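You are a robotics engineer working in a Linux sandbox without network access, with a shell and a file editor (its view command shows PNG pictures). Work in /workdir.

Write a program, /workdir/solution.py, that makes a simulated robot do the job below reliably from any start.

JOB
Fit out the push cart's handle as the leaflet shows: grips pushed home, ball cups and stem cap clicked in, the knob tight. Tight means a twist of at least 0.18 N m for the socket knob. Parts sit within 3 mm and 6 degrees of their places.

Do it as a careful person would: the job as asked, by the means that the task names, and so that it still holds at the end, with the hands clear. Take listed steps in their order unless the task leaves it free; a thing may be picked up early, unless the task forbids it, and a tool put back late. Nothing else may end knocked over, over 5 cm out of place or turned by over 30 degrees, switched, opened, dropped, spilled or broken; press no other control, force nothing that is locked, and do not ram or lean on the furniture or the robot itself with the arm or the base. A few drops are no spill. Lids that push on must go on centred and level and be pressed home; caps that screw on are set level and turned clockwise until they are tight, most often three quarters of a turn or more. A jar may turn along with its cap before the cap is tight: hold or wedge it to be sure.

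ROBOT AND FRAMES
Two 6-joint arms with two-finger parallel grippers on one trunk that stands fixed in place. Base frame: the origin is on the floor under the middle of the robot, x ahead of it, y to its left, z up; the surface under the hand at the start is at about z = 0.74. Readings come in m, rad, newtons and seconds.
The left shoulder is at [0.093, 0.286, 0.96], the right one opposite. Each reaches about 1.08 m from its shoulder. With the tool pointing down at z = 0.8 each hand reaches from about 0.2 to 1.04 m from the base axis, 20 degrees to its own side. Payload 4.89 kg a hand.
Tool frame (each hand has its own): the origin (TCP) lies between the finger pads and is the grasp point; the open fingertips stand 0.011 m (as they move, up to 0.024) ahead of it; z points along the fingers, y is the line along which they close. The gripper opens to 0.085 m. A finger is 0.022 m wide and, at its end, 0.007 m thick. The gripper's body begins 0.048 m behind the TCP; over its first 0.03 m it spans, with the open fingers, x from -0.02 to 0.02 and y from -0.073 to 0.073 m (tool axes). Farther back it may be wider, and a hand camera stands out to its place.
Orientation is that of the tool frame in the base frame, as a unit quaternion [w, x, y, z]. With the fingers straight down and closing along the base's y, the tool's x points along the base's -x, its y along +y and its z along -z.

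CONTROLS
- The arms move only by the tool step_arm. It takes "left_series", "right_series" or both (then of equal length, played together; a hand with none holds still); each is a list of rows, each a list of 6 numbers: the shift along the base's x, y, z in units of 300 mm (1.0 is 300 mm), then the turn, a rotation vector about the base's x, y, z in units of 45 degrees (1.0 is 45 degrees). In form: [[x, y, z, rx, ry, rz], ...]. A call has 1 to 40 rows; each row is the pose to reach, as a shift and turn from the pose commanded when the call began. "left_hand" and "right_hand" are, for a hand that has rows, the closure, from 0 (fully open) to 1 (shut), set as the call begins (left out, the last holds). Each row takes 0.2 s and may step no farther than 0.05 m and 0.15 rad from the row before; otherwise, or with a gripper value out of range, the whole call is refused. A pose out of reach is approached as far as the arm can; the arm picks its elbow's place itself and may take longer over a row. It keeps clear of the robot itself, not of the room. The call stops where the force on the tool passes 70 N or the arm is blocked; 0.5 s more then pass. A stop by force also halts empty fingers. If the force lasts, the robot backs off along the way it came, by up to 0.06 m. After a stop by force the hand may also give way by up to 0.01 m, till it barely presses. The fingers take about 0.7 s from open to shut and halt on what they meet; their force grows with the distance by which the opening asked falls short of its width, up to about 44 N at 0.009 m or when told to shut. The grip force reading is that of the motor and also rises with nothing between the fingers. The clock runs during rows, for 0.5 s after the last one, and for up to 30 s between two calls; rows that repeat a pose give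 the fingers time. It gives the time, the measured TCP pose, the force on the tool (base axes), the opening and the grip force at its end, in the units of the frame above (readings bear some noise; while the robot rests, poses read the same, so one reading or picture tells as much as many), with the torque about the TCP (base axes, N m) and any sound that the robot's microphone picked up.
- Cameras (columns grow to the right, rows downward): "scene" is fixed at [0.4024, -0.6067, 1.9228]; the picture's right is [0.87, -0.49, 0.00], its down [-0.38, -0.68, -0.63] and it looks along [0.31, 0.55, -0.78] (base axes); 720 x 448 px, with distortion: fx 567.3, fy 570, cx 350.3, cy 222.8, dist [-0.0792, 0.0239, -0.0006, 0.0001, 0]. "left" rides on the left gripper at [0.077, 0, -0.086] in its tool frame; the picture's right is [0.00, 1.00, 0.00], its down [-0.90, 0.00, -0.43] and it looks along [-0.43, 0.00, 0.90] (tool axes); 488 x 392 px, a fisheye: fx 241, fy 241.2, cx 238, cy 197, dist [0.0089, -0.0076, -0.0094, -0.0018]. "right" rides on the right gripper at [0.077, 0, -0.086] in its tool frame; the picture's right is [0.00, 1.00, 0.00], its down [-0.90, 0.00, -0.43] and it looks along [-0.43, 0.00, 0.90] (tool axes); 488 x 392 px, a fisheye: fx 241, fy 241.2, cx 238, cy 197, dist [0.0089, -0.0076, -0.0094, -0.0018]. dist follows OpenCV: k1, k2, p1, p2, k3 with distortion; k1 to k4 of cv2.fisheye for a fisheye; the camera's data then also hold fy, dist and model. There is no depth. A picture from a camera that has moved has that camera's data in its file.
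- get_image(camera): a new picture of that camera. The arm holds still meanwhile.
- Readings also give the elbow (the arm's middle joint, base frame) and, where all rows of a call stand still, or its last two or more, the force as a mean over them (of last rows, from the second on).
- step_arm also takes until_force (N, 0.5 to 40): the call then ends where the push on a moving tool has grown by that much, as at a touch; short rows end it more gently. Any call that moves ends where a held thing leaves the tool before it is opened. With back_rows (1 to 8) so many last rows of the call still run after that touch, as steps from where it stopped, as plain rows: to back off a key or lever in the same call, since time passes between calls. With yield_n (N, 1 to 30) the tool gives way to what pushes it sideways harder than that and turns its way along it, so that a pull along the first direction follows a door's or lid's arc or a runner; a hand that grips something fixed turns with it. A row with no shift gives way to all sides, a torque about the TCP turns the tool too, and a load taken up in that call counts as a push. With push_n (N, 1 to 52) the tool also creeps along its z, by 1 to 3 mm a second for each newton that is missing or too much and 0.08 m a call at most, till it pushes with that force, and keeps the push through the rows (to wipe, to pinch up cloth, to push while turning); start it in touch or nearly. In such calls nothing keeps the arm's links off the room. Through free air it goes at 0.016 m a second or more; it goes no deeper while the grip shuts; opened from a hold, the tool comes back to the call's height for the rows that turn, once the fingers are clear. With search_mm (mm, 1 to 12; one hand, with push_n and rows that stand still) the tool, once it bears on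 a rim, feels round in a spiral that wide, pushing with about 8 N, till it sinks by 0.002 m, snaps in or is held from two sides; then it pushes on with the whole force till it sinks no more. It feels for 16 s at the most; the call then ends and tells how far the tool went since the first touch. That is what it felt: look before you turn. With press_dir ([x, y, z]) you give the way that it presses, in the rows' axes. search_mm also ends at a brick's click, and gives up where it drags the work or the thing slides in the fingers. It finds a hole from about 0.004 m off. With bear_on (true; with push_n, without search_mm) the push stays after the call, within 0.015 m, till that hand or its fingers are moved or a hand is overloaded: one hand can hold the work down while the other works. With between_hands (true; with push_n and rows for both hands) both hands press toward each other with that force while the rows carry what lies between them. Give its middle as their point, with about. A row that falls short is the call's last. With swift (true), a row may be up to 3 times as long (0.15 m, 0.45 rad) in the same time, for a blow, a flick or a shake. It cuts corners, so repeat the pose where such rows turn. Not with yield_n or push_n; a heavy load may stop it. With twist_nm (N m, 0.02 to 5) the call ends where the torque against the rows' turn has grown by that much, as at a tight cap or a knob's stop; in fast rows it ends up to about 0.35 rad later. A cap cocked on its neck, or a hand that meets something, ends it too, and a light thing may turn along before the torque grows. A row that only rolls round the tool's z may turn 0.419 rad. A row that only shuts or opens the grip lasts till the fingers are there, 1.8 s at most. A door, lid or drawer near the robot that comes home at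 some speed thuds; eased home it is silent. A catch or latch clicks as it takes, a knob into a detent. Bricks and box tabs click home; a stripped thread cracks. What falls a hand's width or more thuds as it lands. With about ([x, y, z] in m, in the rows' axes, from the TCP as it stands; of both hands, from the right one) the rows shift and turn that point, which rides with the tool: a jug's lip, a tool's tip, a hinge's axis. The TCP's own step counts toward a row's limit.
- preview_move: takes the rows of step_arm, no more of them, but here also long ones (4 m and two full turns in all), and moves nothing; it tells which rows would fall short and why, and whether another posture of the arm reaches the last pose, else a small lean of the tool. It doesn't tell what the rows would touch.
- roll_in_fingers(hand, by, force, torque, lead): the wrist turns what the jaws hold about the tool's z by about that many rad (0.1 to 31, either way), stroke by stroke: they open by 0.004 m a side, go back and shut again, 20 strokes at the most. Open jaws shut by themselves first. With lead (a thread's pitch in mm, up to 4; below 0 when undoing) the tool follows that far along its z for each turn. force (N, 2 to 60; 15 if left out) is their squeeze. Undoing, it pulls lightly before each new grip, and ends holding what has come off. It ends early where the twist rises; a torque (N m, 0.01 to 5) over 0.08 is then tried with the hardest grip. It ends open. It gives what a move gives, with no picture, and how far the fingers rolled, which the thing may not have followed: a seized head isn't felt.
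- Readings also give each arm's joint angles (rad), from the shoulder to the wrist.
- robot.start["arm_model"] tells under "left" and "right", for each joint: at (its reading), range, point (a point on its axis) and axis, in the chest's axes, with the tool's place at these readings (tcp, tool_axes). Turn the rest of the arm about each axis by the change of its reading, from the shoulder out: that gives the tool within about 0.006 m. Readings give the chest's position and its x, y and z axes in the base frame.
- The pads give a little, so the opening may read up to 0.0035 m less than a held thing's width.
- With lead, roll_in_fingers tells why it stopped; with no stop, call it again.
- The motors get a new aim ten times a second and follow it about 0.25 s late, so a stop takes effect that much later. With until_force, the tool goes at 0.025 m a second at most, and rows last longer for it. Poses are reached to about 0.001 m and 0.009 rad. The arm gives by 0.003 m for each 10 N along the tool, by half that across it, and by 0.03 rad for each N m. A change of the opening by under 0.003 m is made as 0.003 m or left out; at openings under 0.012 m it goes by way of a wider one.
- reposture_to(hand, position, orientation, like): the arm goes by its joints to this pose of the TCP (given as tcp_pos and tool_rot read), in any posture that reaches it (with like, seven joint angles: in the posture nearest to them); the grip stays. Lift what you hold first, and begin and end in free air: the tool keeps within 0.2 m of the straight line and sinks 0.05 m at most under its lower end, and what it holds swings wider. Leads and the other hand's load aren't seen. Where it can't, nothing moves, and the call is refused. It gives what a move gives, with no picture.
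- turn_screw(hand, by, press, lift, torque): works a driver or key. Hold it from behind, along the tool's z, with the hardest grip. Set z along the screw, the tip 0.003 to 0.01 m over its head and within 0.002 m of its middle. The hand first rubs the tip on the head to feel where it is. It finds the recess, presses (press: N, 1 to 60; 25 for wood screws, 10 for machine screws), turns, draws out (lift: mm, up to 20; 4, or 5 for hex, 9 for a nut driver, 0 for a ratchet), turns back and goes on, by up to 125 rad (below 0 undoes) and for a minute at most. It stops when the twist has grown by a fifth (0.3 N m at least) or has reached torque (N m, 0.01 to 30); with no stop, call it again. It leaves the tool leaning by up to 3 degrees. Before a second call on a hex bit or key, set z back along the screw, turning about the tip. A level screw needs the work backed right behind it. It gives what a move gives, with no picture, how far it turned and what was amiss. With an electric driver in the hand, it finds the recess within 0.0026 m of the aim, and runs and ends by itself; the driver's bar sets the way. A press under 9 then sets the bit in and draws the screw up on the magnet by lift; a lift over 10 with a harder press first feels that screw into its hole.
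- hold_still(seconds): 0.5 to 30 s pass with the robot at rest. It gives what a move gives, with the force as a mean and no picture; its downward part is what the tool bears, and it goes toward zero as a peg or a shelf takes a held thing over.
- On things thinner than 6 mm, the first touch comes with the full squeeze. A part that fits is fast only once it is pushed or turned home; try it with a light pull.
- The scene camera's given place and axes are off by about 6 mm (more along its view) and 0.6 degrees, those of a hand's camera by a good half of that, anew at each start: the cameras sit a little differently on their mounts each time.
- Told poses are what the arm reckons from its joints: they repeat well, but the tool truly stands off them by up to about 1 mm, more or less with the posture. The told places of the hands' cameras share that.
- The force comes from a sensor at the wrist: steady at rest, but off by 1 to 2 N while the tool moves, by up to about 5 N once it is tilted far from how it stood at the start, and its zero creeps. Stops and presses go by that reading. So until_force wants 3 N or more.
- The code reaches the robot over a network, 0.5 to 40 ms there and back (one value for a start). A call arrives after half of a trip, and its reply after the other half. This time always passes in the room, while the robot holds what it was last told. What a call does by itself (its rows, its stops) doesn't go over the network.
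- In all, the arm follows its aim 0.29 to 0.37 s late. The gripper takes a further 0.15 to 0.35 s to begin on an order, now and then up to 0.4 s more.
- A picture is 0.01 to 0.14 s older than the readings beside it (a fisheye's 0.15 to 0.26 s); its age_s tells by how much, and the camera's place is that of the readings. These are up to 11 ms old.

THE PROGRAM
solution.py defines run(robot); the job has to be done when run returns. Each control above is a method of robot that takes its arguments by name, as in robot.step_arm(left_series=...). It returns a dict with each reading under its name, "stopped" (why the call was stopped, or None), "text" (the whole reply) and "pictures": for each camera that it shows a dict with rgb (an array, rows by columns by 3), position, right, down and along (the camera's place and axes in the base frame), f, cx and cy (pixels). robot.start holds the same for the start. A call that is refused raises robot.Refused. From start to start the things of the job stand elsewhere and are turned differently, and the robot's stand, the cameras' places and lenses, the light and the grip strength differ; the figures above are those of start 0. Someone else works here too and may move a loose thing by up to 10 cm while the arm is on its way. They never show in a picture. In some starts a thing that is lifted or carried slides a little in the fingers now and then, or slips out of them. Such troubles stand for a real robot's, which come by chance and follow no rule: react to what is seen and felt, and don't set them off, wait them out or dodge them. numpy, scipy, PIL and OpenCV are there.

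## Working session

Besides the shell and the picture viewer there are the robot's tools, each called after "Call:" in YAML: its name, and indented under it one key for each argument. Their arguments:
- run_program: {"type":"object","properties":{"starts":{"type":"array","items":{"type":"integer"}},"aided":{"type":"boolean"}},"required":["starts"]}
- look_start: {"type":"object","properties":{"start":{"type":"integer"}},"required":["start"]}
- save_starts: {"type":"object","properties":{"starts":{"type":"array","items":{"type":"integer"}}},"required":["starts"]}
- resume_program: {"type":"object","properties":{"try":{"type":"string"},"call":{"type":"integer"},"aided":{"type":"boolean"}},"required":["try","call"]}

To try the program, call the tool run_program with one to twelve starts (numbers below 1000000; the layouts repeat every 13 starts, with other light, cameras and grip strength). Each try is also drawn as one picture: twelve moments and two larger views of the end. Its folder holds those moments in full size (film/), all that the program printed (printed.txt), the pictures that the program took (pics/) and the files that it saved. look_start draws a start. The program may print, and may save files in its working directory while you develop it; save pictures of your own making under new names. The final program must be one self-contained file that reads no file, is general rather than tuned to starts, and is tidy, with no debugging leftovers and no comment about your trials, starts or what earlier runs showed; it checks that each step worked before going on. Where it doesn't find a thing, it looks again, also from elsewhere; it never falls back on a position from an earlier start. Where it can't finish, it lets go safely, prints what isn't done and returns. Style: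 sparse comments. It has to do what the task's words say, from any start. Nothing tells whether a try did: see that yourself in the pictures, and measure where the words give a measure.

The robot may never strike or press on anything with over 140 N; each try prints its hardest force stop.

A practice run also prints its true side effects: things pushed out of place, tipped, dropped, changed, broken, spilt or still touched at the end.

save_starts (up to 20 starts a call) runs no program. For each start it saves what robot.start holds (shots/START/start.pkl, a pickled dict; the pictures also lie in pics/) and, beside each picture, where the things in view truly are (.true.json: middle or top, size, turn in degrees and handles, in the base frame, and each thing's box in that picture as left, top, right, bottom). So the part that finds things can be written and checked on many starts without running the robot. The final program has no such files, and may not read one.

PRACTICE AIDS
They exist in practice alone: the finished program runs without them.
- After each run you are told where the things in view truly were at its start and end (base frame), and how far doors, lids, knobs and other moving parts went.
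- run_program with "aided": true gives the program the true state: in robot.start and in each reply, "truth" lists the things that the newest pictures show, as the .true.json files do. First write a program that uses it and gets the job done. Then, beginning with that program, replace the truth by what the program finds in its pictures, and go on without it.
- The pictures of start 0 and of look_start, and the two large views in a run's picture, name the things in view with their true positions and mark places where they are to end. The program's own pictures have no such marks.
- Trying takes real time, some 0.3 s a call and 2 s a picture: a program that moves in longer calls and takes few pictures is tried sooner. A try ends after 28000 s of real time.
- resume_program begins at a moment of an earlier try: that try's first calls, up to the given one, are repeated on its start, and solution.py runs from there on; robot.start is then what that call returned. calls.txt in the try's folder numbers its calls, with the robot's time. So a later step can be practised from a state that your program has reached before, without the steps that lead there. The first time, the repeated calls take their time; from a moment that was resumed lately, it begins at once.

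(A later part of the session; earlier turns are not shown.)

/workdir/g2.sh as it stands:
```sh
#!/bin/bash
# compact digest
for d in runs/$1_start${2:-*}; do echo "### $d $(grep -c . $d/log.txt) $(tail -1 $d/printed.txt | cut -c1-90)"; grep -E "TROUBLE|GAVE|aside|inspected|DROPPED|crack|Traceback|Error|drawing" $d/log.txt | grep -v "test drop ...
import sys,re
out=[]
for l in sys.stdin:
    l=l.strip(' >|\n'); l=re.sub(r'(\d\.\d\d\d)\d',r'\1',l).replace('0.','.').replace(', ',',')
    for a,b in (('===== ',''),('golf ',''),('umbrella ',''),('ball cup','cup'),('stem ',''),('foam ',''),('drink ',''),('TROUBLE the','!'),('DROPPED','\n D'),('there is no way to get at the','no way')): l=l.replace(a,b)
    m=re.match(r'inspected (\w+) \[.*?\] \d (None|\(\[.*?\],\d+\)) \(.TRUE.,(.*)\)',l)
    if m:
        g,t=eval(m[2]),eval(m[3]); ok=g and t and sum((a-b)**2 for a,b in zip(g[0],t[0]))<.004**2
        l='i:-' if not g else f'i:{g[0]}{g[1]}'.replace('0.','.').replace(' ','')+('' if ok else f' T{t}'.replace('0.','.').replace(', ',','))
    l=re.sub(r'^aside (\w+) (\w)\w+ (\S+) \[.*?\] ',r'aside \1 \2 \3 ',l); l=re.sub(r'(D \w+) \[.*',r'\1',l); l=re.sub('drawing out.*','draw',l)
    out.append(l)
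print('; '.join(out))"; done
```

```bash
cd /workdir && cat p6_plan.py hooks.py
```

```text
# ---------------------------------------------------------------- planning

ROOMY, TIGHT = 7 * MM, 1.5 * MM


@dataclass(eq=False)
class Part:
    kind: Kind
    pose: np.ndarray
    lost: bool = False       # its pose is only where it was last known
    strayed: bool = False    # it has had to be found again
    seated: bool = False
    failures: list = field(default_factory=list)    # grasps that did not work

    @property
    def fallen(self):
        return tilt_of(self.pose) > 30

    @property
    def middle(self):
        return carry(self.pose, self.kind.shape.middle)


@dataclass
class Plan:
    hand: Hand
    grasp: np.ndarray        # the tool in the part's frame
    spin: np.ndarray         # relabels the part's pose by one of its symmetries
    goal: np.ndarray
    opening: float
    room: float
    cost: float


def clearance(points, poses, things, limit=0.015):
    """The least gap between the points, carried by each of the poses, and the things."""
    least = limit
    for pose in poses:
        world = carry(pose, points)
        low, high = world.min(0) - limit, world.max(0) + limit
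        for shape, place in things:
            middle = carry(place, shape.middle)
            if norm(middle - np.clip(middle, low, high)) < shape.radius:
                least = min(least, shape.distances(place, world, limit).min())
    return least


def wrist_room(hand, poses, things):
    joints = np.vstack([hand.posture(pose).joints for pose in poses])
    return min(clearance(joints, [np.eye(4)], things, 0.1), joints[:, 2].min() - BENCH) - 0.068


def hand_room(hand, poses, opening, things):
    """How far the arm keeps off the things; the fingertips may come closer to the bench."""
    points = hand_points(round(opening / MM))
    floor = min((points @ pose[2, :3]).min() + pose[2, 3] for pose in poses) - BENCH
    room = min(6 * floor - 3 * MM, wrist_room(hand, poses[:1], things))
    for pose in poses:
        room = room if room < 0 else min(room, clearance(points, [pose], things))
    return room


def hidden(shape, pose, tool, things):
    """The share of a shape that the things hide from the camera of a hand."""
    points, eye = carry(pose, shape.core[::4]), (tool @ MOUNT)[:3, 3]
    return np.any([other.pierced(place, eye, points) for other, place in things], 0).mean()


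def raised(pose, *heights):
    return [shifted(pose, height * MM * UP) for height in heights]


def spins(period):
    return [frame(yaw=angle * DEG) for angle in range(0, 360, period or 15)]


def standing_grasps(kind, seating):
    """The tool's poses in a part's frame, each with a cost. Shallow ones will do to move it aside."""
    ahead = finger_joints(kind.width * MM)[1]
    pitches = (0,) if seating and kind is KNOBS else kind.pitches
    alongs = kind.along + (6, -6) * (not seating and kind in (CAPS, CUPS, KNOBS))
    for pitch, across, around, along, shallow in itertools.product(pitches, kind.across, kind.around, alongs,
                                                                   (0,) if seating else (0, 3.5, 6.5)):
        axes = pointing(across * DEG, pitch * DEG)
        beyond = (kind.hold[2] - kind.tip - shallow - 11 * abs(np.sin(pitch * DEG))) / np.cos(pitch * DEG)
        point = np.add(kind.hold, [along, 0, 0]) + (beyond - ahead) * axes[:, 2]
        cost = abs(pitch) / 30 + 0.1 * kind.around.index(around) + 0.3 * alongs.index(along) + 0.15 * shallow
        yield frame(yaw=around * DEG) @ frame(point * MM, axes), cost + 0.6 * abs(np.cos(across * DEG)) * (kind is SOCKETS)


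def resting_tilt(kind, grasp):
    """The least tilt, in degrees, at which a part can be put down out of a grasp."""
    slant = 180 - tilt_of(grasp)
    return 0 if slant < (36 if kind is HOLDERS else 61) else 90 if slant < 136 else 180


def pinches(part):
    """Grasps anywhere along a lying peg, which will do to fetch it into the open."""
    kind, pose = part.kind, part.pose
    ahead, length = finger_joints(0.012)[1], kind.shape.points[:, 2].max()
    floor = carry(pose, kind.shape.points)[:, 2].min() + 1.2 * MM
    edge = np.c_[np.linspace(-11, 11, 12), np.zeros(12), np.full(12, ahead)] * MM
    for z, yaw, pitch, roll in itertools.product(np.arange(-0.006, length + 0.007, 0.008), (0, 180),
                                                 (0, 8, -8, 15, -15, 25, -25, 35, -35), (0, 10, -10)):
        axes = pointing(np.arctan2(pose[1, 2], pose[0, 2]) + yaw * DEG, pitch * DEG) @ turn([roll * DEG, 0, 0])
        tool = frame(carry(pose, z * UP) - ahead * MM * axes[:, 2], axes)
        tool = shifted(tool, (floor + abs(axes[2, 1]) * (kind.width + 20) / 2 * MM - carry(tool, edge)[:, 2].min()) * UP)
        along = carry(inv(pose) @ tool, edge)[carry(tool, edge)[:, 2] < carry(tool, edge)[:, 2].min() + 2 * MM, 2]
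        if ((along > 2 * MM) & (along < length - (0.014 if kind is PENCILS else 0))).sum() > 1:
            yield inv(pose) @ tool, (pitch / 35) ** 2 + abs(roll) / 5 + 30 * abs(along.mean() - 0.7 * length)


def fallen_grasps(part, seating):
    """Grasps of a part on its side or its head. Slanting ones turn it up, a quarter turn at a time."""
    kind, pose = part.kind, part.pose
    ahead = finger_joints(kind.width * MM)[1] * MM
    tips = np.array([[11 * MM, 0, ahead], [-11 * MM, 0, ahead]])
    floor = carry(pose, kind.shape.points)[:, 2].min() + 2 * MM
    bearing = np.arctan2(pose[1, 2], pose[0, 2])
    lowers = (0,) if seating else (0, -8, 8) if kind in SQUAT else (0, 20, 35)
    if kind in PEGS and not seating:
        yield from pinches(part)
        return
    if kind in (CAPS, CUPS, KNOBS) and abs(tilt_of(pose) - 90) < 20:
        for yaw in (90, 270):
            yield inv(pose) @ frame(part.middle + (ahead - 3 * MM) * UP, pointing(bearing + yaw * DEG)), 6
    for yaw, pitch, lower in itertools.product(range(0, 360, 30 if tilt_of(pose) > 150 else 180),
                                               np.arange(-60, 61, 7.5), lowers):
        axes = pointing(bearing + yaw * DEG, pitch * DEG)
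        lower += 12 * (kind is TEES)
        hold = carry(pose, np.array([kind.hold[0], 0, kind.hold[2] - lower]) * MM) + kind.hold[1] * MM * axes[:, 1]
        tool = frame(hold + (6 * MM - ahead) * axes[:, 2], axes)
        rest = resting_tilt(kind, inv(pose) @ tool)
        if rest == 0:
            tool = shifted(tool, max((kind.tip - lower) * MM - carry(inv(pose) @ tool, tips)[:, 2].min(), 0) * pose[:3, 2])
        grasp = inv(pose) @ shifted(tool, max(floor - carry(tool, tips)[:, 2].min(), 0) * UP)
        if kind is not LIDS and (kind not in PEGS or rest == 0):
            yield grasp, (pitch / 50) ** 2 + ((180 - tilt_of(grasp) - rest) / 50) ** 2 + rest / 20 + abs(lower) / (8 if kind in SQUAT else 60)


def symmetries(part, seating):
    """Ways to relabel a part's pose before it is taken, each with a cost."""
    if part.fallen:
        return [(np.eye(4), 0)]
    rolls = (0, 12, -12, 20, -20) if part.kind is GRIPS and not seating else (0,)
    period = 12 if part.kind is KNOBS and not seating else part.kind.period
    return [(spin @ frame(axes=turn([roll * DEG, 0, 0])), abs(roll) / 40 + 0.5 * (period == 12 and k % 6 > 0))
            for k, spin in enumerate(spins(period)) for roll in rolls]


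def placings(kind, goal, grasp, seating):
    """Poses that will do for a goal, each with a cost. A part that has to be laid down had best lie crosswise."""
    if seating:
        return [(goal @ spin, 0) for spin in spins(360 if kind.keyed else 0)]
    rest = resting_tilt(kind, grasp) * DEG
    side = unit(np.cross(UP, grasp[:3, 2]) + [1e-6, 0, 0])
    turned = [(spin[:3, :3] @ goal[:3, :3] @ turn(rest * side), spin) for spin in spins(0)]
    return [(frame([*(goal[:3, 3] - axes @ kind.shape.middle)[:2], BENCH - (kind.shape.points @ axes[2]).min()], axes),
             abs(axes[0, 2]) + 0.5 * kind.keyed * (not rest) * abs(wrap(yaw_of(spin), (kind.period or 1) * DEG)))
            for axes, spin in turned]


def way_out(kind, seat):
    return -seat[:3, 0] if kind is GRIPS else UP


def lane(kind, seat):
    """A part's poses on its way into its seat."""
    return [shifted(seat, way_out(kind, seat) * out * MM) for out in np.arange(0, kind.entry + 22, 14)]


def best_of(hand, options, room_of, least=TIGHT):
    """Of triples of a cost, a label and tool poses, the one that the hand reaches most easily and with room."""
    ranked = []
    for cost, label, poses in options:
        if all(map(hand.reaches, poses[:1] + raised(poses[-1], 0, 70))):
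            posture = hand.posture(poses[-1])
            ranked.append((cost + 0.25 * abs(posture.roll) + 10 * max(posture.stretch - 0.76, 0), label, poses))
    best = (np.inf, None, -np.inf)
    for cost, label, poses in sorted(ranked, key=lambda entry: entry[0]):
        if cost < best[0]:
            room = room_of(label, poses)
            cost += 300 * max(ROOMY - room, 0)
            if room > least and cost < best[0]:
                best = (cost, label, room)
    return best


def plan_moves(hands, part, places, things, seating):
    """The best way to take a part to each place that it can be taken to; a place is a goal for each hand."""
    kind, width = part.kind, part.kind.width * MM
    holder = [hand for hand in hands if hand.part is part]
    grasps = [(inv(holder[0].held), 0)] if holder else sorted(
        fallen_grasps(part, seating) if part.fallen else standing_grasps(kind, seating), key=lambda entry: entry[1])
    upstanding = [(shape, pose) for shape, pose in things if shape.colour]

    @lru_cache(maxsize=None)
    def best_take(hand, index):
        def room_of(label, poses):
            room = hand_room(hand, raised(poses[0], 0, 12, 25, 45), label[1], things) - (label[1] < width + 0.01) * MM
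            unseen = room > 2 * TIGHT and hidden(kind.shape, part.pose, *raised(poses[0], 35), upstanding) > 0.3
            return 2 * TIGHT if unseen else room

        grasp, options = grasps[index][0], []
        span = np.ptp(kind.shape.points[:, 2]) if abs(grasp[2, 1]) > 0.9 else width
        for spin, cost in symmetries(part, seating):
            cost += sum(abs(spin @ grasp - failure).max() < 0.01 for failure in part.failures)
            options += [(cost, (spin, span + spare * MM), [part.pose @ spin @ grasp]) for spare in (16, 8)]
            options += [(cost + 0.5, (spin, span + 5 * MM), options[-1][2])] * (not seating)
        return (0, (np.eye(4), width), ROOMY) if holder else best_of(hand, options, room_of, TIGHT * seating)

    def best_put(hand, grasp, goal):
        def room_of(pose, poses):
            room = hand_room(hand, poses + raised(poses[-1], 20, 45) + raised(poses[0], 20), width + 6 * MM, things)
            return room if seating else min(room, clearance(kind.shape.skin(4 * MM), [pose], things) - 4 * MM)

        return best_of(hand, [(cost, pose, [step @ grasp for step in (lane(kind, pose) if seating else [pose])])
                              for pose, cost in placings(kind, goal, grasp, seating)], room_of)

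    for goals in places:
        best = None
        for (index, (grasp, cost)), hand in itertools.product(enumerate(grasps), holder or hands):
            if best and best.cost <= cost:
                break
            take_cost, take, room = best_take(hand, index)
            if take and (best is None or cost + take_cost < best.cost):
                put_cost, goal, _ = best_put(hand, grasp, goals[hand])
                if goal is not None and (best is None or cost + take_cost + put_cost < best.cost):
                    best = Plan(hand, grasp, take[0], goal, take[1], room, cost + take_cost + put_cost)
        if best:
            yield best


def crowding(part, plan, others, gap):
    """The other parts that come within gap of the hand or the part as it is taken and seated."""
    kind, route = part.kind, lane(part.kind, plan.goal)
    sweeps = [(hand_points(round(plan.opening / MM)), raised(part.pose @ plan.spin @ plan.grasp, 0, 12, 25, 45)),
              (hand_points(round(kind.width + 6)), [pose @ plan.grasp for pose in route]),
              (kind.shape.skin(4 * MM), route)]
    return [other for other in others
            if any(clearance(points, poses, [(other.kind.shape, other.pose)]) < gap for points, poses in sweeps)]


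def way_clear(hand, part, things):
    """The level shift that draws a held part out from under whatever overhangs it."""
    skin = part.kind.shape.skin(4 * MM)
    needed = min(clearance(skin, [part.pose], things) - 0.5 * MM, TIGHT)

    def overhead(shift):
        return clearance(skin, raised(shifted(part.pose, shift), 6, 14, 22, 32, 45), things)

    if overhead(np.zeros(3)) > needed:
        return np.zeros(3)
    for far, angle in itertools.product(range(10, 91, 10), range(0, 360, 20)):
        path = [heading(angle * DEG) * gone * MM + 2 * MM * UP for gone in range(5, far + 1, 5)]
        if overhead(path[-1]) > 4 * MM and clearance(skin, [shifted(part.pose, gone) for gone in path], things) > needed \
                and hand_room(hand, [shifted(hand.tool, gone) for gone in path], hand.width, things) > TIGHT:
            return path[-1]
    return np.zeros(3)


class Relief:
    """A plan of how high the things stand, each widened by a margin."""

    CELL, LOW, SIZE = 4 * MM, np.array([0.2, -0.9]), (320, 500)

    def __init__(self, things):
        top = np.full(self.SIZE, BENCH)
        for shape, pose in things:
            points = carry(pose, shape.skin(self.CELL))
            np.maximum.at(top, self.cells(points), points[:, 2])
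        self.top = maximum_filter(top, 7)
        self.foot = minimum_filter(self.top, 17)

    def cells(self, points):
        index = np.clip((points[..., :2] - self.LOW) / self.CELL, 0, np.array(self.SIZE) - 1).astype(int)
        return index[..., 0], index[..., 1]

    def lift(self, cloud):
        """For each set of points, how far it has to go up to pass over everything."""
        return (self.top[self.cells(cloud)] - cloud[..., 2]).max(-1) + 0.011


def swept(hand, poses, opening):
    """For each pose, points on the hand, on the wrist's housings and on what it holds."""
    points = hand_points(round(opening / MM))[::2]
    if hand.part:
        points = np.vstack([points, carry(hand.held, hand.part.kind.shape.skin(4 * MM))])
    housing = sphere(0.068, 40)
    return np.array([np.vstack([carry(pose, points), *(hand.posture(pose).joints[:, None] + housing)]) for pose in poses])


def high_route(hand, goal, opening, things):
    """The corners of a way up, across and down to the goal."""
    poses = [hand.tool] + hand.line(hand.tool, goal, 0.02)
    needed = Relief(things).lift(swept(hand, poses, opening)) + [pose[2, 3] for pose in poses]
    height = np.clip(needed.max() + 0.004, 0.8, 1.04)
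    return [shifted(pose, max(height - pose[2, 3], 0) * UP) for pose in (hand.tool, goal)] + [goal]


def low_route(hand, goal, things, edge):
    """Poses along a curve on which the held part stays close over what is below it, and away from the bench's edge."""
    poses, relief = [hand.tool] + hand.line(hand.tool, goal, 0.013), Relief(things)
    cloud, places = swept(hand, poses, hand.width), np.array([pose[:3, 3] for pose in poses])
    load = np.array([carry(pose @ hand.held, hand.part.kind.shape.middle) for pose in poses])
    share, span = np.linspace(0, 1, len(poses))[:, None], norm(places[-1, :2] - places[0, :2])
    best, route = np.inf, None
    for x, y in itertools.product(sorted(np.arange(-4, 5) / 10 * span, key=abs), repeat=2):
        sway = 4 * share * (1 - share) * [x, y, 0]
        needed = maximum_filter(places[:, 2] + relief.lift(cloud + sway[:, None]), 3)
        needed[[0, -1]] = np.maximum(needed[[0, -1]], places[[0, -1], 2])
        heights = np.minimum(np.maximum.accumulate(needed), np.maximum.accumulate(needed[::-1])[::-1])
        sway[:, 2] = np.minimum(heights, 1.04) - places[:, 2]
        track = load + sway
        fall = cloud[..., 2].min(1) + sway[:, 2] - relief.foot[relief.cells(track)]
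        risk = (fall + 0.01) * (1 + 3 * ramp(track[:, 0] - edge, 0.2, 0.06))
        cost = risk @ norm(np.gradient(track, axis=0), axis=1)
        bent = list(map(shifted, poses, sway))
        if route is None or cost < best and track[:, 1].max() < 0.56 and all(map(hand.reaches, bent)):
            best, route = cost, bent
    corners = [hand.tool, *route, goal]
    return [pose for a, b in zip(corners, corners[1:]) if norm(between(a, b)) > 1e-4 for pose in hand.line(a, b, 0.022)]


def viewpoints(hands, kind, place, things, height):
    """Up to three hands and poses from which a place is seen well, and from different sides."""
    body, options = frame(place - kind.shape.middle), []
    for hand, yaw, (out, pitch) in itertools.product(hands, range(0, 360, 30), ((-0.04, 0), (0.025, 0), (0.1, 20))):
        poses = (frame(place - out * heading(yaw * DEG) + high * UP, pointing(yaw * DEG, pitch * DEG))
                 for high in height + np.arange(0, 0.13, 0.025))
        pose = next((pose for pose in poses if all(map(hand.reaches, raised(pose, 0, 30)))
                     and hand_room(hand, raised(pose, 0, 30), OPEN, things + [(kind.shape, body)]) > 0.012), None)
        if pose is not None:
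            ray = (pose @ MOUNT)[:3, 3] - place
            cost = 3 * norm(ray) + hidden(SPECK, frame(place), pose, things) + 0.4 * hands.index(hand)
            options.append((cost, hand, pose, unit(ray)))
    chosen = []
    for _ in options[:3]:
        chosen.append(min(options, key=lambda option: option[0] - 1.5 * min(
            [0.7] + [norm(option[3] - other[3]) for other in chosen])))
    return sorted(((hand, pose) for _, hand, pose, _ in chosen), key=lambda pair: (pair[0].side, pair[0].posture(pair[1]).roll))


def stroke_start(hand, seat, grasp, things):
    """The knob's pose from which a clockwise stroke of one lobe leaves the fingers the most room."""
    poses = [seat @ frame(yaw=-angle * DEG) for angle in range(0, 360, 6)]
    rooms = [hand_room(hand, [tool], (KNOBS.width + 8) * MM, things) - 0.001 * abs(hand.posture(tool).roll)
             if hand.reaches(tool) else -1 for tool in (pose @ grasp for pose in poses)]
    return poses[np.argmax([np.roll(rooms, -k)[:13].min() for k in range(len(poses))])]


# ---- development hooks
import pickle, time, os, traceback
np.set_printoptions(precision=2,suppress=True,linewidth=170)
_n=[0]; _LOG=open('log.txt','w',buffering=1); _VIEWS=[]; _NOTES=[]
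def _p(*a): print(*a,file=_LOG)
def log(*a): _p('   >',*[np.round(x,4).tolist() if isinstance(x,np.ndarray) and abs(x).max()<2 and x.size==3 else x for x in a])
_call=Rig.call
_KNOWN=('tcp_pos','tool_rot','ft_force','wrist_torque','gripper_width','finger_force','joint angles','elbow','chest','time_s','joints allow','mean force')
def _logged(self,name,**a):
    r=_call(self,name,**a); _n[0]+=1
    if name=='get_image':
        _p(_n[0],'look',a['camera'])
        _VIEWS.append(dict(r['pictures'][a['camera']],cam=a['camera'],tag=str(_n[0]),w=r[a['camera']+'_gripper_width'],truth=r.get('truth')))
        return r
    h='left' if 'left_series' in a or a.get('hand')=='left' else 'right'
    o={k:(np.round(v,2).tolist() if not isinstance(v,str) else v) for k,v in a.items() if 'series' not in k and k!='press_dir'}
    _p(_n[0],h[0],len(a.get(h+'_series',[])),str(o or '').replace("'",""),'t',r['time_s'],r[h+'_tcp_pos'],'F',r[h+'_ft_force'],'M',r[h+'_wrist_torque'],'w',r[h+'_gripper_width'],r[h+'_finger_force'])
    for l in r['text'].split('\n'):
        if not any(x in l.split(':')[0] for x in _KNOWN): _p('   |',l.replace("the force on the tool changed by as much as was asked; the commanded pose now lies on the row's line, as far along as the tool got",'touch').replace('; the commanded pose is now the measured one','')[:200])
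    return r
Rig.call=_logged
def _true(kind,at):
    c=[t for t in (_VIEWS[-1]['truth'] or []) if kind.name.split()[-1] in t['name']] if _VIEWS else []
    return min(c,key=lambda t:norm(np.array(t['centre'])-at)) if c else None
def note(what,hand,part=None):
    part=part or hand.part; k=part.kind
    _NOTES.append(dict(what=what,n=_n[0],kind=k.name,side=hand.side,tool=hand.tool,held=None if hand.held is None else hand.held.copy(),pose=part.pose.copy(),w=hand.width))
    if what=='aim':
        m=carry(hand.tool@hand.held,k.shape.middle); t=_true(k,m)
        if t and norm(t['centre']-m)<.04: log('TRUE slide',np.round((np.array(t['centre'])-m)@hand.tool[:3,:3]*1e3),'tilt',t['tilt'],'pitch',round(np.degrees(np.arccos(-hand.tool[2,2]))))
    if what=='refound':
        t=_true(k,part.middle); log('refound',k.name,part.middle,round(np.degrees(np.arccos(np.clip(part.pose[2,2],-1,1)))),'TRUE',t and (t['centre'],t['tilt']))
    if what=='done' and _VIEWS[-1]['truth']:
        t=_true(k,carry(part.pose,k.shape.middle))
        if t: log('TRUE',t['centre'],t['yaw'],t['tilt'])
def keep(part,place,known,count):
    t=_true(part.kind,place); K={id(k.shape):k.name for k in STEPS}; K.update({id(CONSOLE):'CONSOLE',id(BOARD):'BOARD',id(STUDS):'STUDS'})
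    _NOTES.append(dict(what='inspected',n=_n[0],kind=part.kind.name,place=place,views=[int(v['tag']) for v in _VIEWS[-count:]] if count else [],truth=t,
        known=[(K.get(id(s)) or [s.points[i]/MM for i in s.pieces],p.copy()) for s,p in known]))
    return 'TRUE',t and (t['centre'],t['tilt'])
def show(v,items,tag,k=2):
    im=cv2.resize(np.ascontiguousarray(v.rgb[:,:,::-1]),None,fx=k,fy=k,interpolation=cv2.INTER_CUBIC)
    im=(255*(np.clip(im,0,255)/255)**.7).astype(np.uint8)
    for shape,pose in items:
        L=Outline(v,shape,pose,spacing=3)
        for q,o in zip(L.pixels,L.outer):
            q=((q+.5)*k-.5).round().astype(int); im[q[1]:q[1]+2,q[0]:q[0]+2]=(255,0,255) if o else (0,255,255)
    cv2.imwrite(f'd{_n[0]:03d}_{tag}.jpg',im[::-1,::-1])
def _dump(job):
    st=dict(parts=[(p.kind.name,p.pose,p.seated) for p in job.parts if not p.lost],fixtures=[([s.points[i]/MM for i in s.pieces],p) for s,p in job.fixtures],
        console=[job.console[h] for h in job.hands],eyes=[(h.eye.seat,h.eye.cast,h.bias,h.base) for h in job.hands],corner=job.corner,n=_n[0])
    pickle.dump(st,open(f'state{_n[0]:03d}.pkl','wb'))
    _save()
def _save():
    for v in _VIEWS: v['rgb']=np.asarray(v['rgb'],np.uint8)
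    pickle.dump(_VIEWS,open('views.pkl','wb')); pickle.dump(_NOTES,open('notes.pkl','wb'))
def pitches(part,plan): return [round(np.degrees(np.arcsin(T[2,0]))) for T in (part.pose@plan.spin@plan.grasp,plan.goal@plan.grasp)]
def restore(Job,robot,st,job=None):
    job=job or Job(robot); K={k.name:k for k in STEPS}
    job.parts=[Part(K[p[0]],p[1],seated=p[2]) for p in st['parts']]; job.fixtures=[(Shape(a,[],'mixed' if a[0][:,2].max()>200 else None),p) for a,p in st['fixtures']]; job.corner=st['corner']
    for h,c,e in zip(job.hands,st['console'],st['eyes']): job.console[h]=c; h.eye.seat,h.eye.cast,h.bias,h.base=e
    return job
_persist=Job.persist; _gave=[]; _withdraw=Job.withdraw
def _persisted(job,step,*a):
    if step.__name__=='survey' and RESUME is not None:
        st=pickle.loads(RESUME); _n[0]=st['n']; restore(Job,None,st,job); return
    if step.__name__=='free_hemmed':
        _dump(job); _p('STATE',_n[0],'survey')
        if any(p.seated for p in job.parts) or ONLY: return
    if a:
        kind,seat=a; g=job.console[job.hands[0]]@seat
        if ONLY and not any(kind.name.endswith(o) for o in ONLY): return
        if any(p.kind is kind and p.seated and norm(p.pose[:2,3]-g[:2,3])<.012 for p in job.parts): return
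        _dump(job); _p('STATE',_n[0],kind.name)
    try: _persist(job,step,*a)
    except DeadEnd as e:
        log('GAVE UP',e)
        _gave.append(str(e))
        if not DROPS or _gave.count(str(e))>2: raise
Job.persist=_persisted
def _withdrawn(job): _withdraw(job); _dump(job); _p('END',_n[0])
Job.withdraw=_withdrawn
_seat=Job.seat; _dropped=set(); _rng=[None]
def _seat_or_drop(job,part,plan):
    hand=plan.hand
    if DROPS and part not in _dropped and _rng[0].random()<DROPS:
        _dropped.add(part); g=_rng[0]
        goal=shifted(plan.goal,way_out(part.kind,plan.goal)*(part.kind.entry+12)*MM)@inv(hand.held)
        L=low_route(hand,goal,job.things(hand,[part]),job.corner[0]); k=int(g.uniform(0,.85)*len(L))
        if k: hand.follow(L[:k])
        try: hand.play(L[k:k+5],(part.kind.width+(40 if part.kind is HOLDERS else 16))*MM)
        except Trouble: pass
        log('DROPPED',part.kind.name,carry(hand.tool@hand.held,part.kind.shape.middle),k,len(L))
        part.pose,part.lost,hand.part=hand.tool@hand.held,True,None
        hand.move(*raised(hand.tool,60))
        raise Trouble('test drop')
    _seat(job,part,plan)
Job.seat=_seat_or_drop
_confirm=Job.confirm
def _confirmed(job,hand,part,goal):
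    _confirm(job,hand,part,goal)
    if ALWAYS:
        pose=job.inspect(part,carry(goal,part.kind.shape.middle),[goal]); log('CHECK',part.kind.name,None if pose is None else (in_place(part.kind,pose,goal),between(goal,pose)*1e3))
Job.confirm=_confirmed
_run=run
def run(robot):
    if 'arm_model' not in robot.start: robot.start['arm_model']={s:{'point':[[.06,y,0]]} for s,y in (('left',.42),('right',-.42))}
    _rng[0]=np.random.default_rng(int(abs(robot.start['left_tcp_pos'][0]*1e4+robot.start['right_tcp_pos'][1]*1e4))+SEED)
    try: _run(robot)
    except Exception:
        _p(traceback.format_exc()); _save(); raise
```

```bash
cd /workdir && cat dev.py | head -60; cat t45.py; ./g2.sh 018 | cut -c1-1800
```

```text
import pickle,json,sys,time
for f in ('p1_geometry','p2_models','p3_vision','p4_finding','p5_hands','p6_plan','p7_job'): exec(compile(open(f'/workdir/{f}.py').read(),f,'exec'))
np.set_printoptions(precision=4,suppress=True,linewidth=190)
def load(run,eyes=None):
    eyes=eyes or {'left':Eye(),'right':Eye()}
    out=[]
    for p in pickle.load(open(f'/workdir/runs/{run}/views.pkl','rb')):
        if p['cam']=='scene': out.append(None); continue
        v=View(p,eyes[p['cam']],p.get('w',0.0852)); v.p=p; v.hand=p['cam']; v.tag=p['tag']; out.append(v)
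    return out,eyes
def draw(v,items=(),box=None,k=3,gam=0.6,flip=True,pad=25,size=None):
    im=cv2.resize(np.ascontiguousarray(v.rgb[:,:,::-1]),None,fx=k,fy=k,interpolation=cv2.INTER_CUBIC)
    im=(255*(np.clip(im,0,255)/255)**gam).astype(np.uint8); allp=[]
    for shape,pose in items:
        L=Outline(v,shape,pose,spacing=max(1.5,7/k)); allp.append(L.pixels)
        for q,o in zip(L.pixels,L.outer):
            q=((q+.5)*k-.5).round().astype(int); im[q[1]:q[1]+2,q[0]:q[0]+2]=(255,0,255) if o else (0,255,255)
    if size is not None:
        c=np.vstack(allp); c=(c.min(0)+c.max(0))/2 if len(c) else np.array([244,196]); c=np.clip(c,np.array(size)/2,[488,392]-np.array(size)/2); a=(c-np.array(size)/2).astype(int); box=(*a,*(a+size))
    if box is not None: im=im[int(box[1]*k):int(box[1]*k)+int((box[3]-box[1])*k),int(box[0]*k):int(box[0]*k)+int((box[2]-box[0])*k)]
    return np.ascontiguousarray(im[::-1,::-1]) if flip else im
def sheet(ims,n,name='v/a.png'):
    H=max(i.shape[0] for i in ims); W=max(i.shape[1] for i in ims)
    ims=[np.pad(i,((0,H-i.shape[0]),(0,W-i.shape[1]),(0,0))) for i in ims]
    ims+=[ims[0]*0]*(-len(ims)%n)
    cv2.imwrite('/workdir/'+name,np.vstack([np.hstack(ims[i:i+n]) for i in range(0,len(ims),n)]))
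def fitdims(groups,make,d0,windows=(4,3,2,1.5,1.2),prior=1.0):
    """groups: list of (views,pose,freedom,held); make(**dims)->(pieces,rims)"""
    names=list(d0); x0=np.r_[[d0[k] for k in names],np.zeros(sum(len(g[2]) for g in groups))]; x=x0.copy(); nd=len(names)
    def poses(x):
        o=nd; P=[]
        for g in groups:
            n=len(g[2]); P.append(nudged(g[1],x[o:o+n]@np.array(g[2]).reshape(n,6))); o+=n
        return P
    def pts(x):
        a,b=make(**dict(zip(names,x[:nd]))); return np.vstack(list(a)+list(b))*MM
    for w in windows:
        sh=Shape(*make(**dict(zip(names,x[:nd])))); L=[]
        for gi,(g,P) in enumerate(zip(groups,poses(x))):
            for v in g[0]:
                l=Outline(v,sh,v.tool@P if g[3] else P)
                if len(l.pixels)>3: l.scan(np.ceil(w)); L.append((gi,l,*l.snap(np.zeros(len(l.pixels)),w)))
        def res(x):
            p=pts(x); P=poses(x)
            return np.r_[np.concatenate([(l.offsets(carry(l.view.tool@P[gi] if groups[gi][3] else P[gi],p))-t)*np.sqrt(wt) for gi,l,t,wt in L]),(x-x0)*prior*0.3]
        x=least_squares(res,x,loss='soft_l1',f_scale=max(.3,w/5),diff_step=None,max_nfev=8,x_scale=1.0).x
    r=res(x); print({k:round(float(a),2) for k,a in zip(names,x)},'med',np.median(abs(r[r!=0])).round(2))
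    return Shape(*make(**dict(zip(names,x[:nd])))),poses(x)
import glob
class R:
    def __init__(s,run):
        s.run=run=run.replace('_','_start'); s.dir=f'/workdir/runs/{run}'
        s.states=[pickle.load(open(f,'rb')) for f in sorted(glob.glob(s.dir+'/state*.pkl'))]
        st=s.states[0]; s.eyes={'left':Eye(),'right':Eye()}
        for e,d in zip(s.eyes.values(),st['eyes']): e.seat,e.cast=d[:2]
        s.raw={int(p['tag']):p for p in pickle.load(open(s.dir+'/views.pkl','rb'))}
        s.notes=pickle.load(open(s.dir+'/notes.pkl','rb')); s.console=dict(zip(('left','right'),st['console'])); s._v={}
    def view(s,n):
        if n not in s._v:
            p=s.raw[n]; v=View(p,s.eyes[p['cam']],p['w']); v.p=p; v.hand=p['cam']; v.tag=n; s._v[n]=v
# replay of inspections: t45.py run:n ...  (n = call number of the inspection, or 'list')
exec(open('dev.py').read())
V_=['-v' in sys.argv]
def log(*a):
    if V_[0]: print('   >',*a,flush=True)
K={k.name:k for k in STEPS}
def known_of(t): return [(K[s].shape if isinstance(s,str) and s in K else globals()[s] if isinstance(s,str) else Shape(s,[],"mixed" if s[0][:,2].max()>200 else None),p) for s,p in t['known']]
def insp(r): return [t for t in r.notes if t['what']=='inspected']
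if __name__=='__main__':
  ims=[]
  for a in sys.argv[1:]:
    if a=='-v': continue
    run,_,ns=a.partition(':'); r=R(run)
    for t in insp(r):
        if ns and str(t['n']) not in ns.split(','): continue
        tr=t['truth']; near=tr and norm(tr['centre']-t['place'])<.06
        if not ns: print(run,t['n'],t['kind'],t['place'],(tr['centre'],tr['tilt']) if near else None); continue
        V=[r.view(n) for n in t['views']]; k=K[t['kind']]; pose=fit_anyhow(V,k,known_of(t),(BENCHTOP,frame([*r.states[0]['corner'],BENCH])),t['place'])
        print(run,t['n'],k.name,None if pose is None else (carry(pose,k.shape.middle),round(tilt_of(pose))),(tr['centre'],tr['tilt']) if near else None)
        S=int(max(130,k.shape.radius*3400))
        for v in V:
            c=np.clip(v.project(np.array(tr['centre']) if near else t['place']),S/2,np.array([488,392])-S/2).astype(int)
            ims.append(cv2.resize(draw(v,[] if pose is None else [(k.shape,pose)],k=2,box=(c[0]-S//2,c[1]-S//2,c[0]+S//2,c[1]+S//2)),(260,260),interpolation=cv2.INTER_AREA))
  if ims: sheet(ims,6)
### runs/018_start23 1059 The handle is fitted out.
aside holder l 15.0 [0,0] 0; i:[.675,-.001,.756]0; ! grip has moved; aside grip r 9.5 [0,0] 0; aside tube r 15.0 [0,0] 0; 
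 D grip; i:[.653,.136,.756]0; 
 D cap; i:[.815,.264,.747]0; i:[.808,.089,.818]0; 
 D tee; i:[.975,-.238,.744]86; i:[.869,.078,.796]4; GAVE UP no way tee; 
 D holder; i:[.842,.351,.767]0; 
 D tube; i:-; i:[.818,-.13,.756]88; aside tube r 2.6 [-30,59] 0
### runs/018_start24 1116 The handle is fitted out.
aside tube r 15.0 [0,0] 0; i:[.867,.078,.795]0; 
 D tee; i:-; i:-; i:-; 
 D tee; i:[.877,-.144,.743]86; aside tee r 5.8 [-8,-4] 90; ! tee was not caught; aside tee r 4.2 [-25,-21] 90; i:-; i:[.967,-.03,.743]86; aside tee r 7.1 [25,21] 90; i:[.758,-.136,.743]86; i:[.867,.048,.795]0; i:-; GAVE UP no tee was found; 
 D tube; i:-; i:[.654,-.15,.795]0
### runs/018_start25 2623 The handle is fitted out.
aside holder l 15.0 [0,0] 0; 
 D grip; i:[.722,.329,.756]0; aside grip l 4.0 [0,0] 0; 
 D grip; i:[.682,-.079,.756]0; 
 D cap; i:[.743,.329,.747]0; 
 D ball; i:-; i:-; i:-; i:-; i:-; i:-; i:-; i:-; i:-; i:-; i:-; i:-; i:-; GAVE UP no ball was found; ! tee did not go in; ! tee did not go in; ! tee did not go in; 
 D tee; i:-; i:-; i:[.927,-.157,.772]3; i:-; i:-; i:-; ! tee has moved; i:-; i:-; i:-; ! tee did not go in; ! tee did not go in; ! tee did not go in; i:[.933,-.157,.775]11; ! tee did not go in; i:-; i:[.935,-.161,.772]11; i:[.87,.049,.796]3; i:-; GAVE UP no tee was found; i:-; i:[.935,-.19,.788]8; 
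 D pencil; i:[.887,-.067,.786]126 T([.885,-.074,.755],73); GAVE UP no way pencil; ! brush has moved; ! socket has moved; 
 D socket; i:[.839,-.141,.757]0; draw; i:[.854,-.071,.808]0; ! socket does not sit in its place; ! knob has moved; 
 D knob; i:-; i:[.759,-.145,.752]176 TNone; aside knob r 15.0 [-45,43] 90; i:-; i:[.749,-.157,.756]97 TNone; aside knob r 3.8 [-38,59] 0; ! part left the fingers; i:[.951,-.022,.751]0 TNone; aside knob r .7 [-30,-30] 0; ! knob came off its stud; i:[.756,.02,.763]73 TNone; GAVE UP no way knob; 
 D tube; i:-; i:-; i:-; i:-; i:-; i:-; i:-; i:-; i:-; i:-; i:-; GAVE UP no tube was found
### runs/018_start26 1132 The handle is fitted out.

 D cap; i:[.715,.123,.747]0; 
 D cup; i:[.855,.38,.751]0; 
 D ball; i:[.865,.135,.793]0; aside ball l 1.7 [-15,-15] 0; i:[.868,.079,.796]3; i:[.869,.048,.796]4; i:[.868,.022,.796]5; draw; 
 D tube; i:-; i:[.884,-.193,.756]88; aside tube r 7.7 [0,2] 90; i:-; i:[.837,-.22,.757]88; aside tube r 11.0 [30,-58] 0; ! tube was not caught; aside tube r 11.3 [30,-58] 0; ! tube was not caught; aside tube r 11.2 [30,-58] 0; ! tube was not caught; aside tube r 11.4 [30,-58] 0; ! tube was not caught; aside tube r 11.3 [30,-58] 0; ! tube was not caught; aside tube r 11.3 [30,-58] 0; ! tube was not caught; aside tube r 11.3 [30,-58] 0; ! tube was not caught; aside tube r 11.2 [30,-58] 0; ! tube was not caught; aside tube r 11.4 [30,-58] 0; ! tube was not caught; aside tube r 11.3 [30,-58] 0; ! tube was not caught; GAVE UP the tube was not caught
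### runs/018_start27 1044 The handle is fitted out.
aside tube r 15.0 [0,0] 0; 
 D cup; i:[.797,.455,.751]0; i:[.87,.077,.794]4; 
 D tee; i:[.929,-.058,.743]86; aside tee r 7.3 [-15,-11] 90; i:[.791,-.119,.743]86; i:[.868,.048,.794]1; i:[.868,.022,.794]5; i:[.713,-.155,.751]0 TNone; ! knob has moved; aside tube r 15.0 [0,0] 0; 
 D tube; i:-; i:[.658,-.126,.795]0
### runs/018_start28 962 The handle is fitted out.
aside holder l 15.0 [0,0] 0; 
 D grip; i:[.745,-.058,.756]0; draw; i:[.809,.09,.818]0; 
 D lid; i:[.846,.372,.752]0; 
 D tee; i:[.872,-.135,.743]86; i:[.87,.08,.796]3; i:[.868,.051,.796]7; ! tee does not sit in its place; GAVE UP no way tee; 
 D holder; i:[.843,.272,.767]0
### runs/018_start29 1096 The handle is fitted out.
aside knob r 7.0 [0,0] 0; 
 D cup; i:[.896,.305,.755]44 T([.809,.03,.791],0); aside cup l 15.0 [7,-37] 0; 
 D ball; i:-; i:-; i:-; i:-; i:[.808,.09,.817]0; i:-; i:-; i:-; i:-; i:-; i:-; i:-; GAVE UP no ball was found; i:[.867,.078,.795]0; i:[.868,.049,.795]4; i:[.867,.021,.795]1; 
 D holder; i:[.881,.285,.767]0
### runs/018_start30 1761 The handle is fitted out.
aside grip r 7.9 [0,0] 0; 
 D grip; i:[.704,-.089,.756]0; 
 D cup; i:[.831,.168,.801]1; 
 D cup; i:[.803,.23,.751]0 T([.809,.03,.791],0); aside cup l .5 [-30,-30] 0; ! cup was not caught; aside cup l .5 [-30,-30] 0; i:[.782,.215,.751]0 T([.809,.03,.791],0); ! cup has moved; GAVE UP no way cup; 
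 D ball; i:-; i:-; i:-; i:-; i:[.841,.609,.761]0; ! ball was not caught; ! ball was not caught; ! ball was not caught; ! ball was not caught; 
 D ball; i:-; i:-; i:-; i:-; i:-; i:-; i:-; i:-; i:-; i:-; GAVE UP no ball was found; 
 D lid; i:[.865,.15,.802]0; i:[.87,.053,.797]5; ! tee does not sit in its place; i:[.868,.049,.796]2; i:[.868,.022,.797]3; 
 D socket; i:[.777,-.121,.758]90; aside socket r 7.2 [-38,52] 0; ! part left the fingers; i:-; i:-; i:-; i:[.788,-.059,.754]153; aside socket r .7 [-23,40] 90; ! socket was not caught; aside socket r .6 [-30,33] 90; ! socket was not caught; aside socket r .9 [45,-20] 90; i:[.744,-.15,.757]0; 
 D socket; i:-; i:[.824,-.129,.777]147 T([.819,-.133,.786],55); aside socket r 3.8 [15,-42] 90; ! socket was not caught; aside socket r 3.8 [15,-42] 90; i:[.838,-.136,.757]0; ! socket has moved
### runs/018_start31 1300 The handle is fitted out.

 D cap; i:[.803,.21,.747]2; GAVE UP no way cap; 
 D ball; i:[.688,.374,.761]0; i:[.869,.077,.796]1; i:[.869,.05,.796]4; i:[.87,.021,.796]1; 
 D holder; i:[.854,.298,.768]0; 
 D socket; i:[.781,-.13,.758]90; aside socket r 7.4 [-45,45] 0; ! part left the fingers; i:[.849,-.134,.758]91; aside socket r 2.3 [0,1] 90; ! socket was not caught; aside socket r 2.9 [0,-1] 90; ! socket was not caught; aside socket r 1.8 [7,8] 90; ! socket was not caught; aside socket r 3.0 [-7,-8] 90; ! socket was not caught; aside socket r 2.3 [15,16] 90; ! socket was not caught; aside socket r 2.9 [-15,-16] 90; ! socket was not caught; aside socket r 2.8 [22,23] 90; ! socket was not caught; aside socket r 4.2 [30,31] 90; ! socket was not caught; aside socket r 4.4 [-22,-23] 90; ! socket was not caught; GAVE UP the socket was not caught; 
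 D tube; i:-; i:-; i:-; i:-; i:-; i:-; i:[.693,-.247,.756]88; aside tube r 15.0 [-45,43] 0; i:[.817,-.045,.779]101 T([.691,-.248,.795],0); ! tube has moved; GAVE UP no way tube
### runs/018_start32 1035 The handle is fitted out.

 D grip; i:[.686,.267,.756]0; 
 D cup; i:[.915,.196,.751]0 T([.809,.03,.791],0); 
 D ball; i:[.861,.337,.761]0; 
 D lid; i:[.846,.336,.752]0; i:[.869,.05,.796]5; 
 D tee; i:[.898,-.131,.743]86; aside tee r 3.9 [-25,-21] 90; i:[.698,.3,.743]86; 
 D tube; i:[.838,-.153,.795]0
### runs/018_start33 1163 The handle is fitted out.
aside holder l 15.0 [0,0] 0; aside tube r 15.0 [0,0] 0; 
 D grip; i:[.704,-.104,.756]0; GAVE UP a grip does not go home; 
 D ball; i:[.896,.238,.761]0; i:[.87,.049,.796]4; 
 D tee; i:-; i:-; i:-; i:-; i:-; i:-; i:-; GAVE UP no tee was found; 
 D brush; i:[.847,.02,.797]89; aside brush l 1.2 [8,7] 90; i:[.8,.445,.748]89 T([.802,.455,.748],87); draw; 
 D socket; i:[.844,-.139,.757]0; draw
### runs/018_start34 1235 The handle is fitted out.
aside knob r .2 [0,0] 0; 
 D grip; i:-; i:-; i:-; i:-; i:[.805,-.07,.788]52; aside grip l 9.2 [-22,30] 0; i:[.683,.115,.756]0; ! grip has moved; 
 D cup; i:[.923,.25,.751]179 T([.809,.09,.791],0); aside cup l 12.3 [-45,45] 90; i:[.971,.246,.76]89 T([.809,.09,.791],0); aside cup l 15.0 [22,21] 90; i:[.769,-.096,.751]0 T([.809,.03,.791],0); i:[.869,.079,.796]2; i:[.868,.051,.796]5; 
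 D tee; i:[.904,-.063,.767]180; GAVE UP no way tee; 
 D holder; i:[.833,.31,.767]0; 
 D socket; i:[.834,-.194,.757]0; i:-; i:[.844,-.056,.756]89 T([.663,-.203,.757],88); ! tube has moved; GAVE UP no way tube
```

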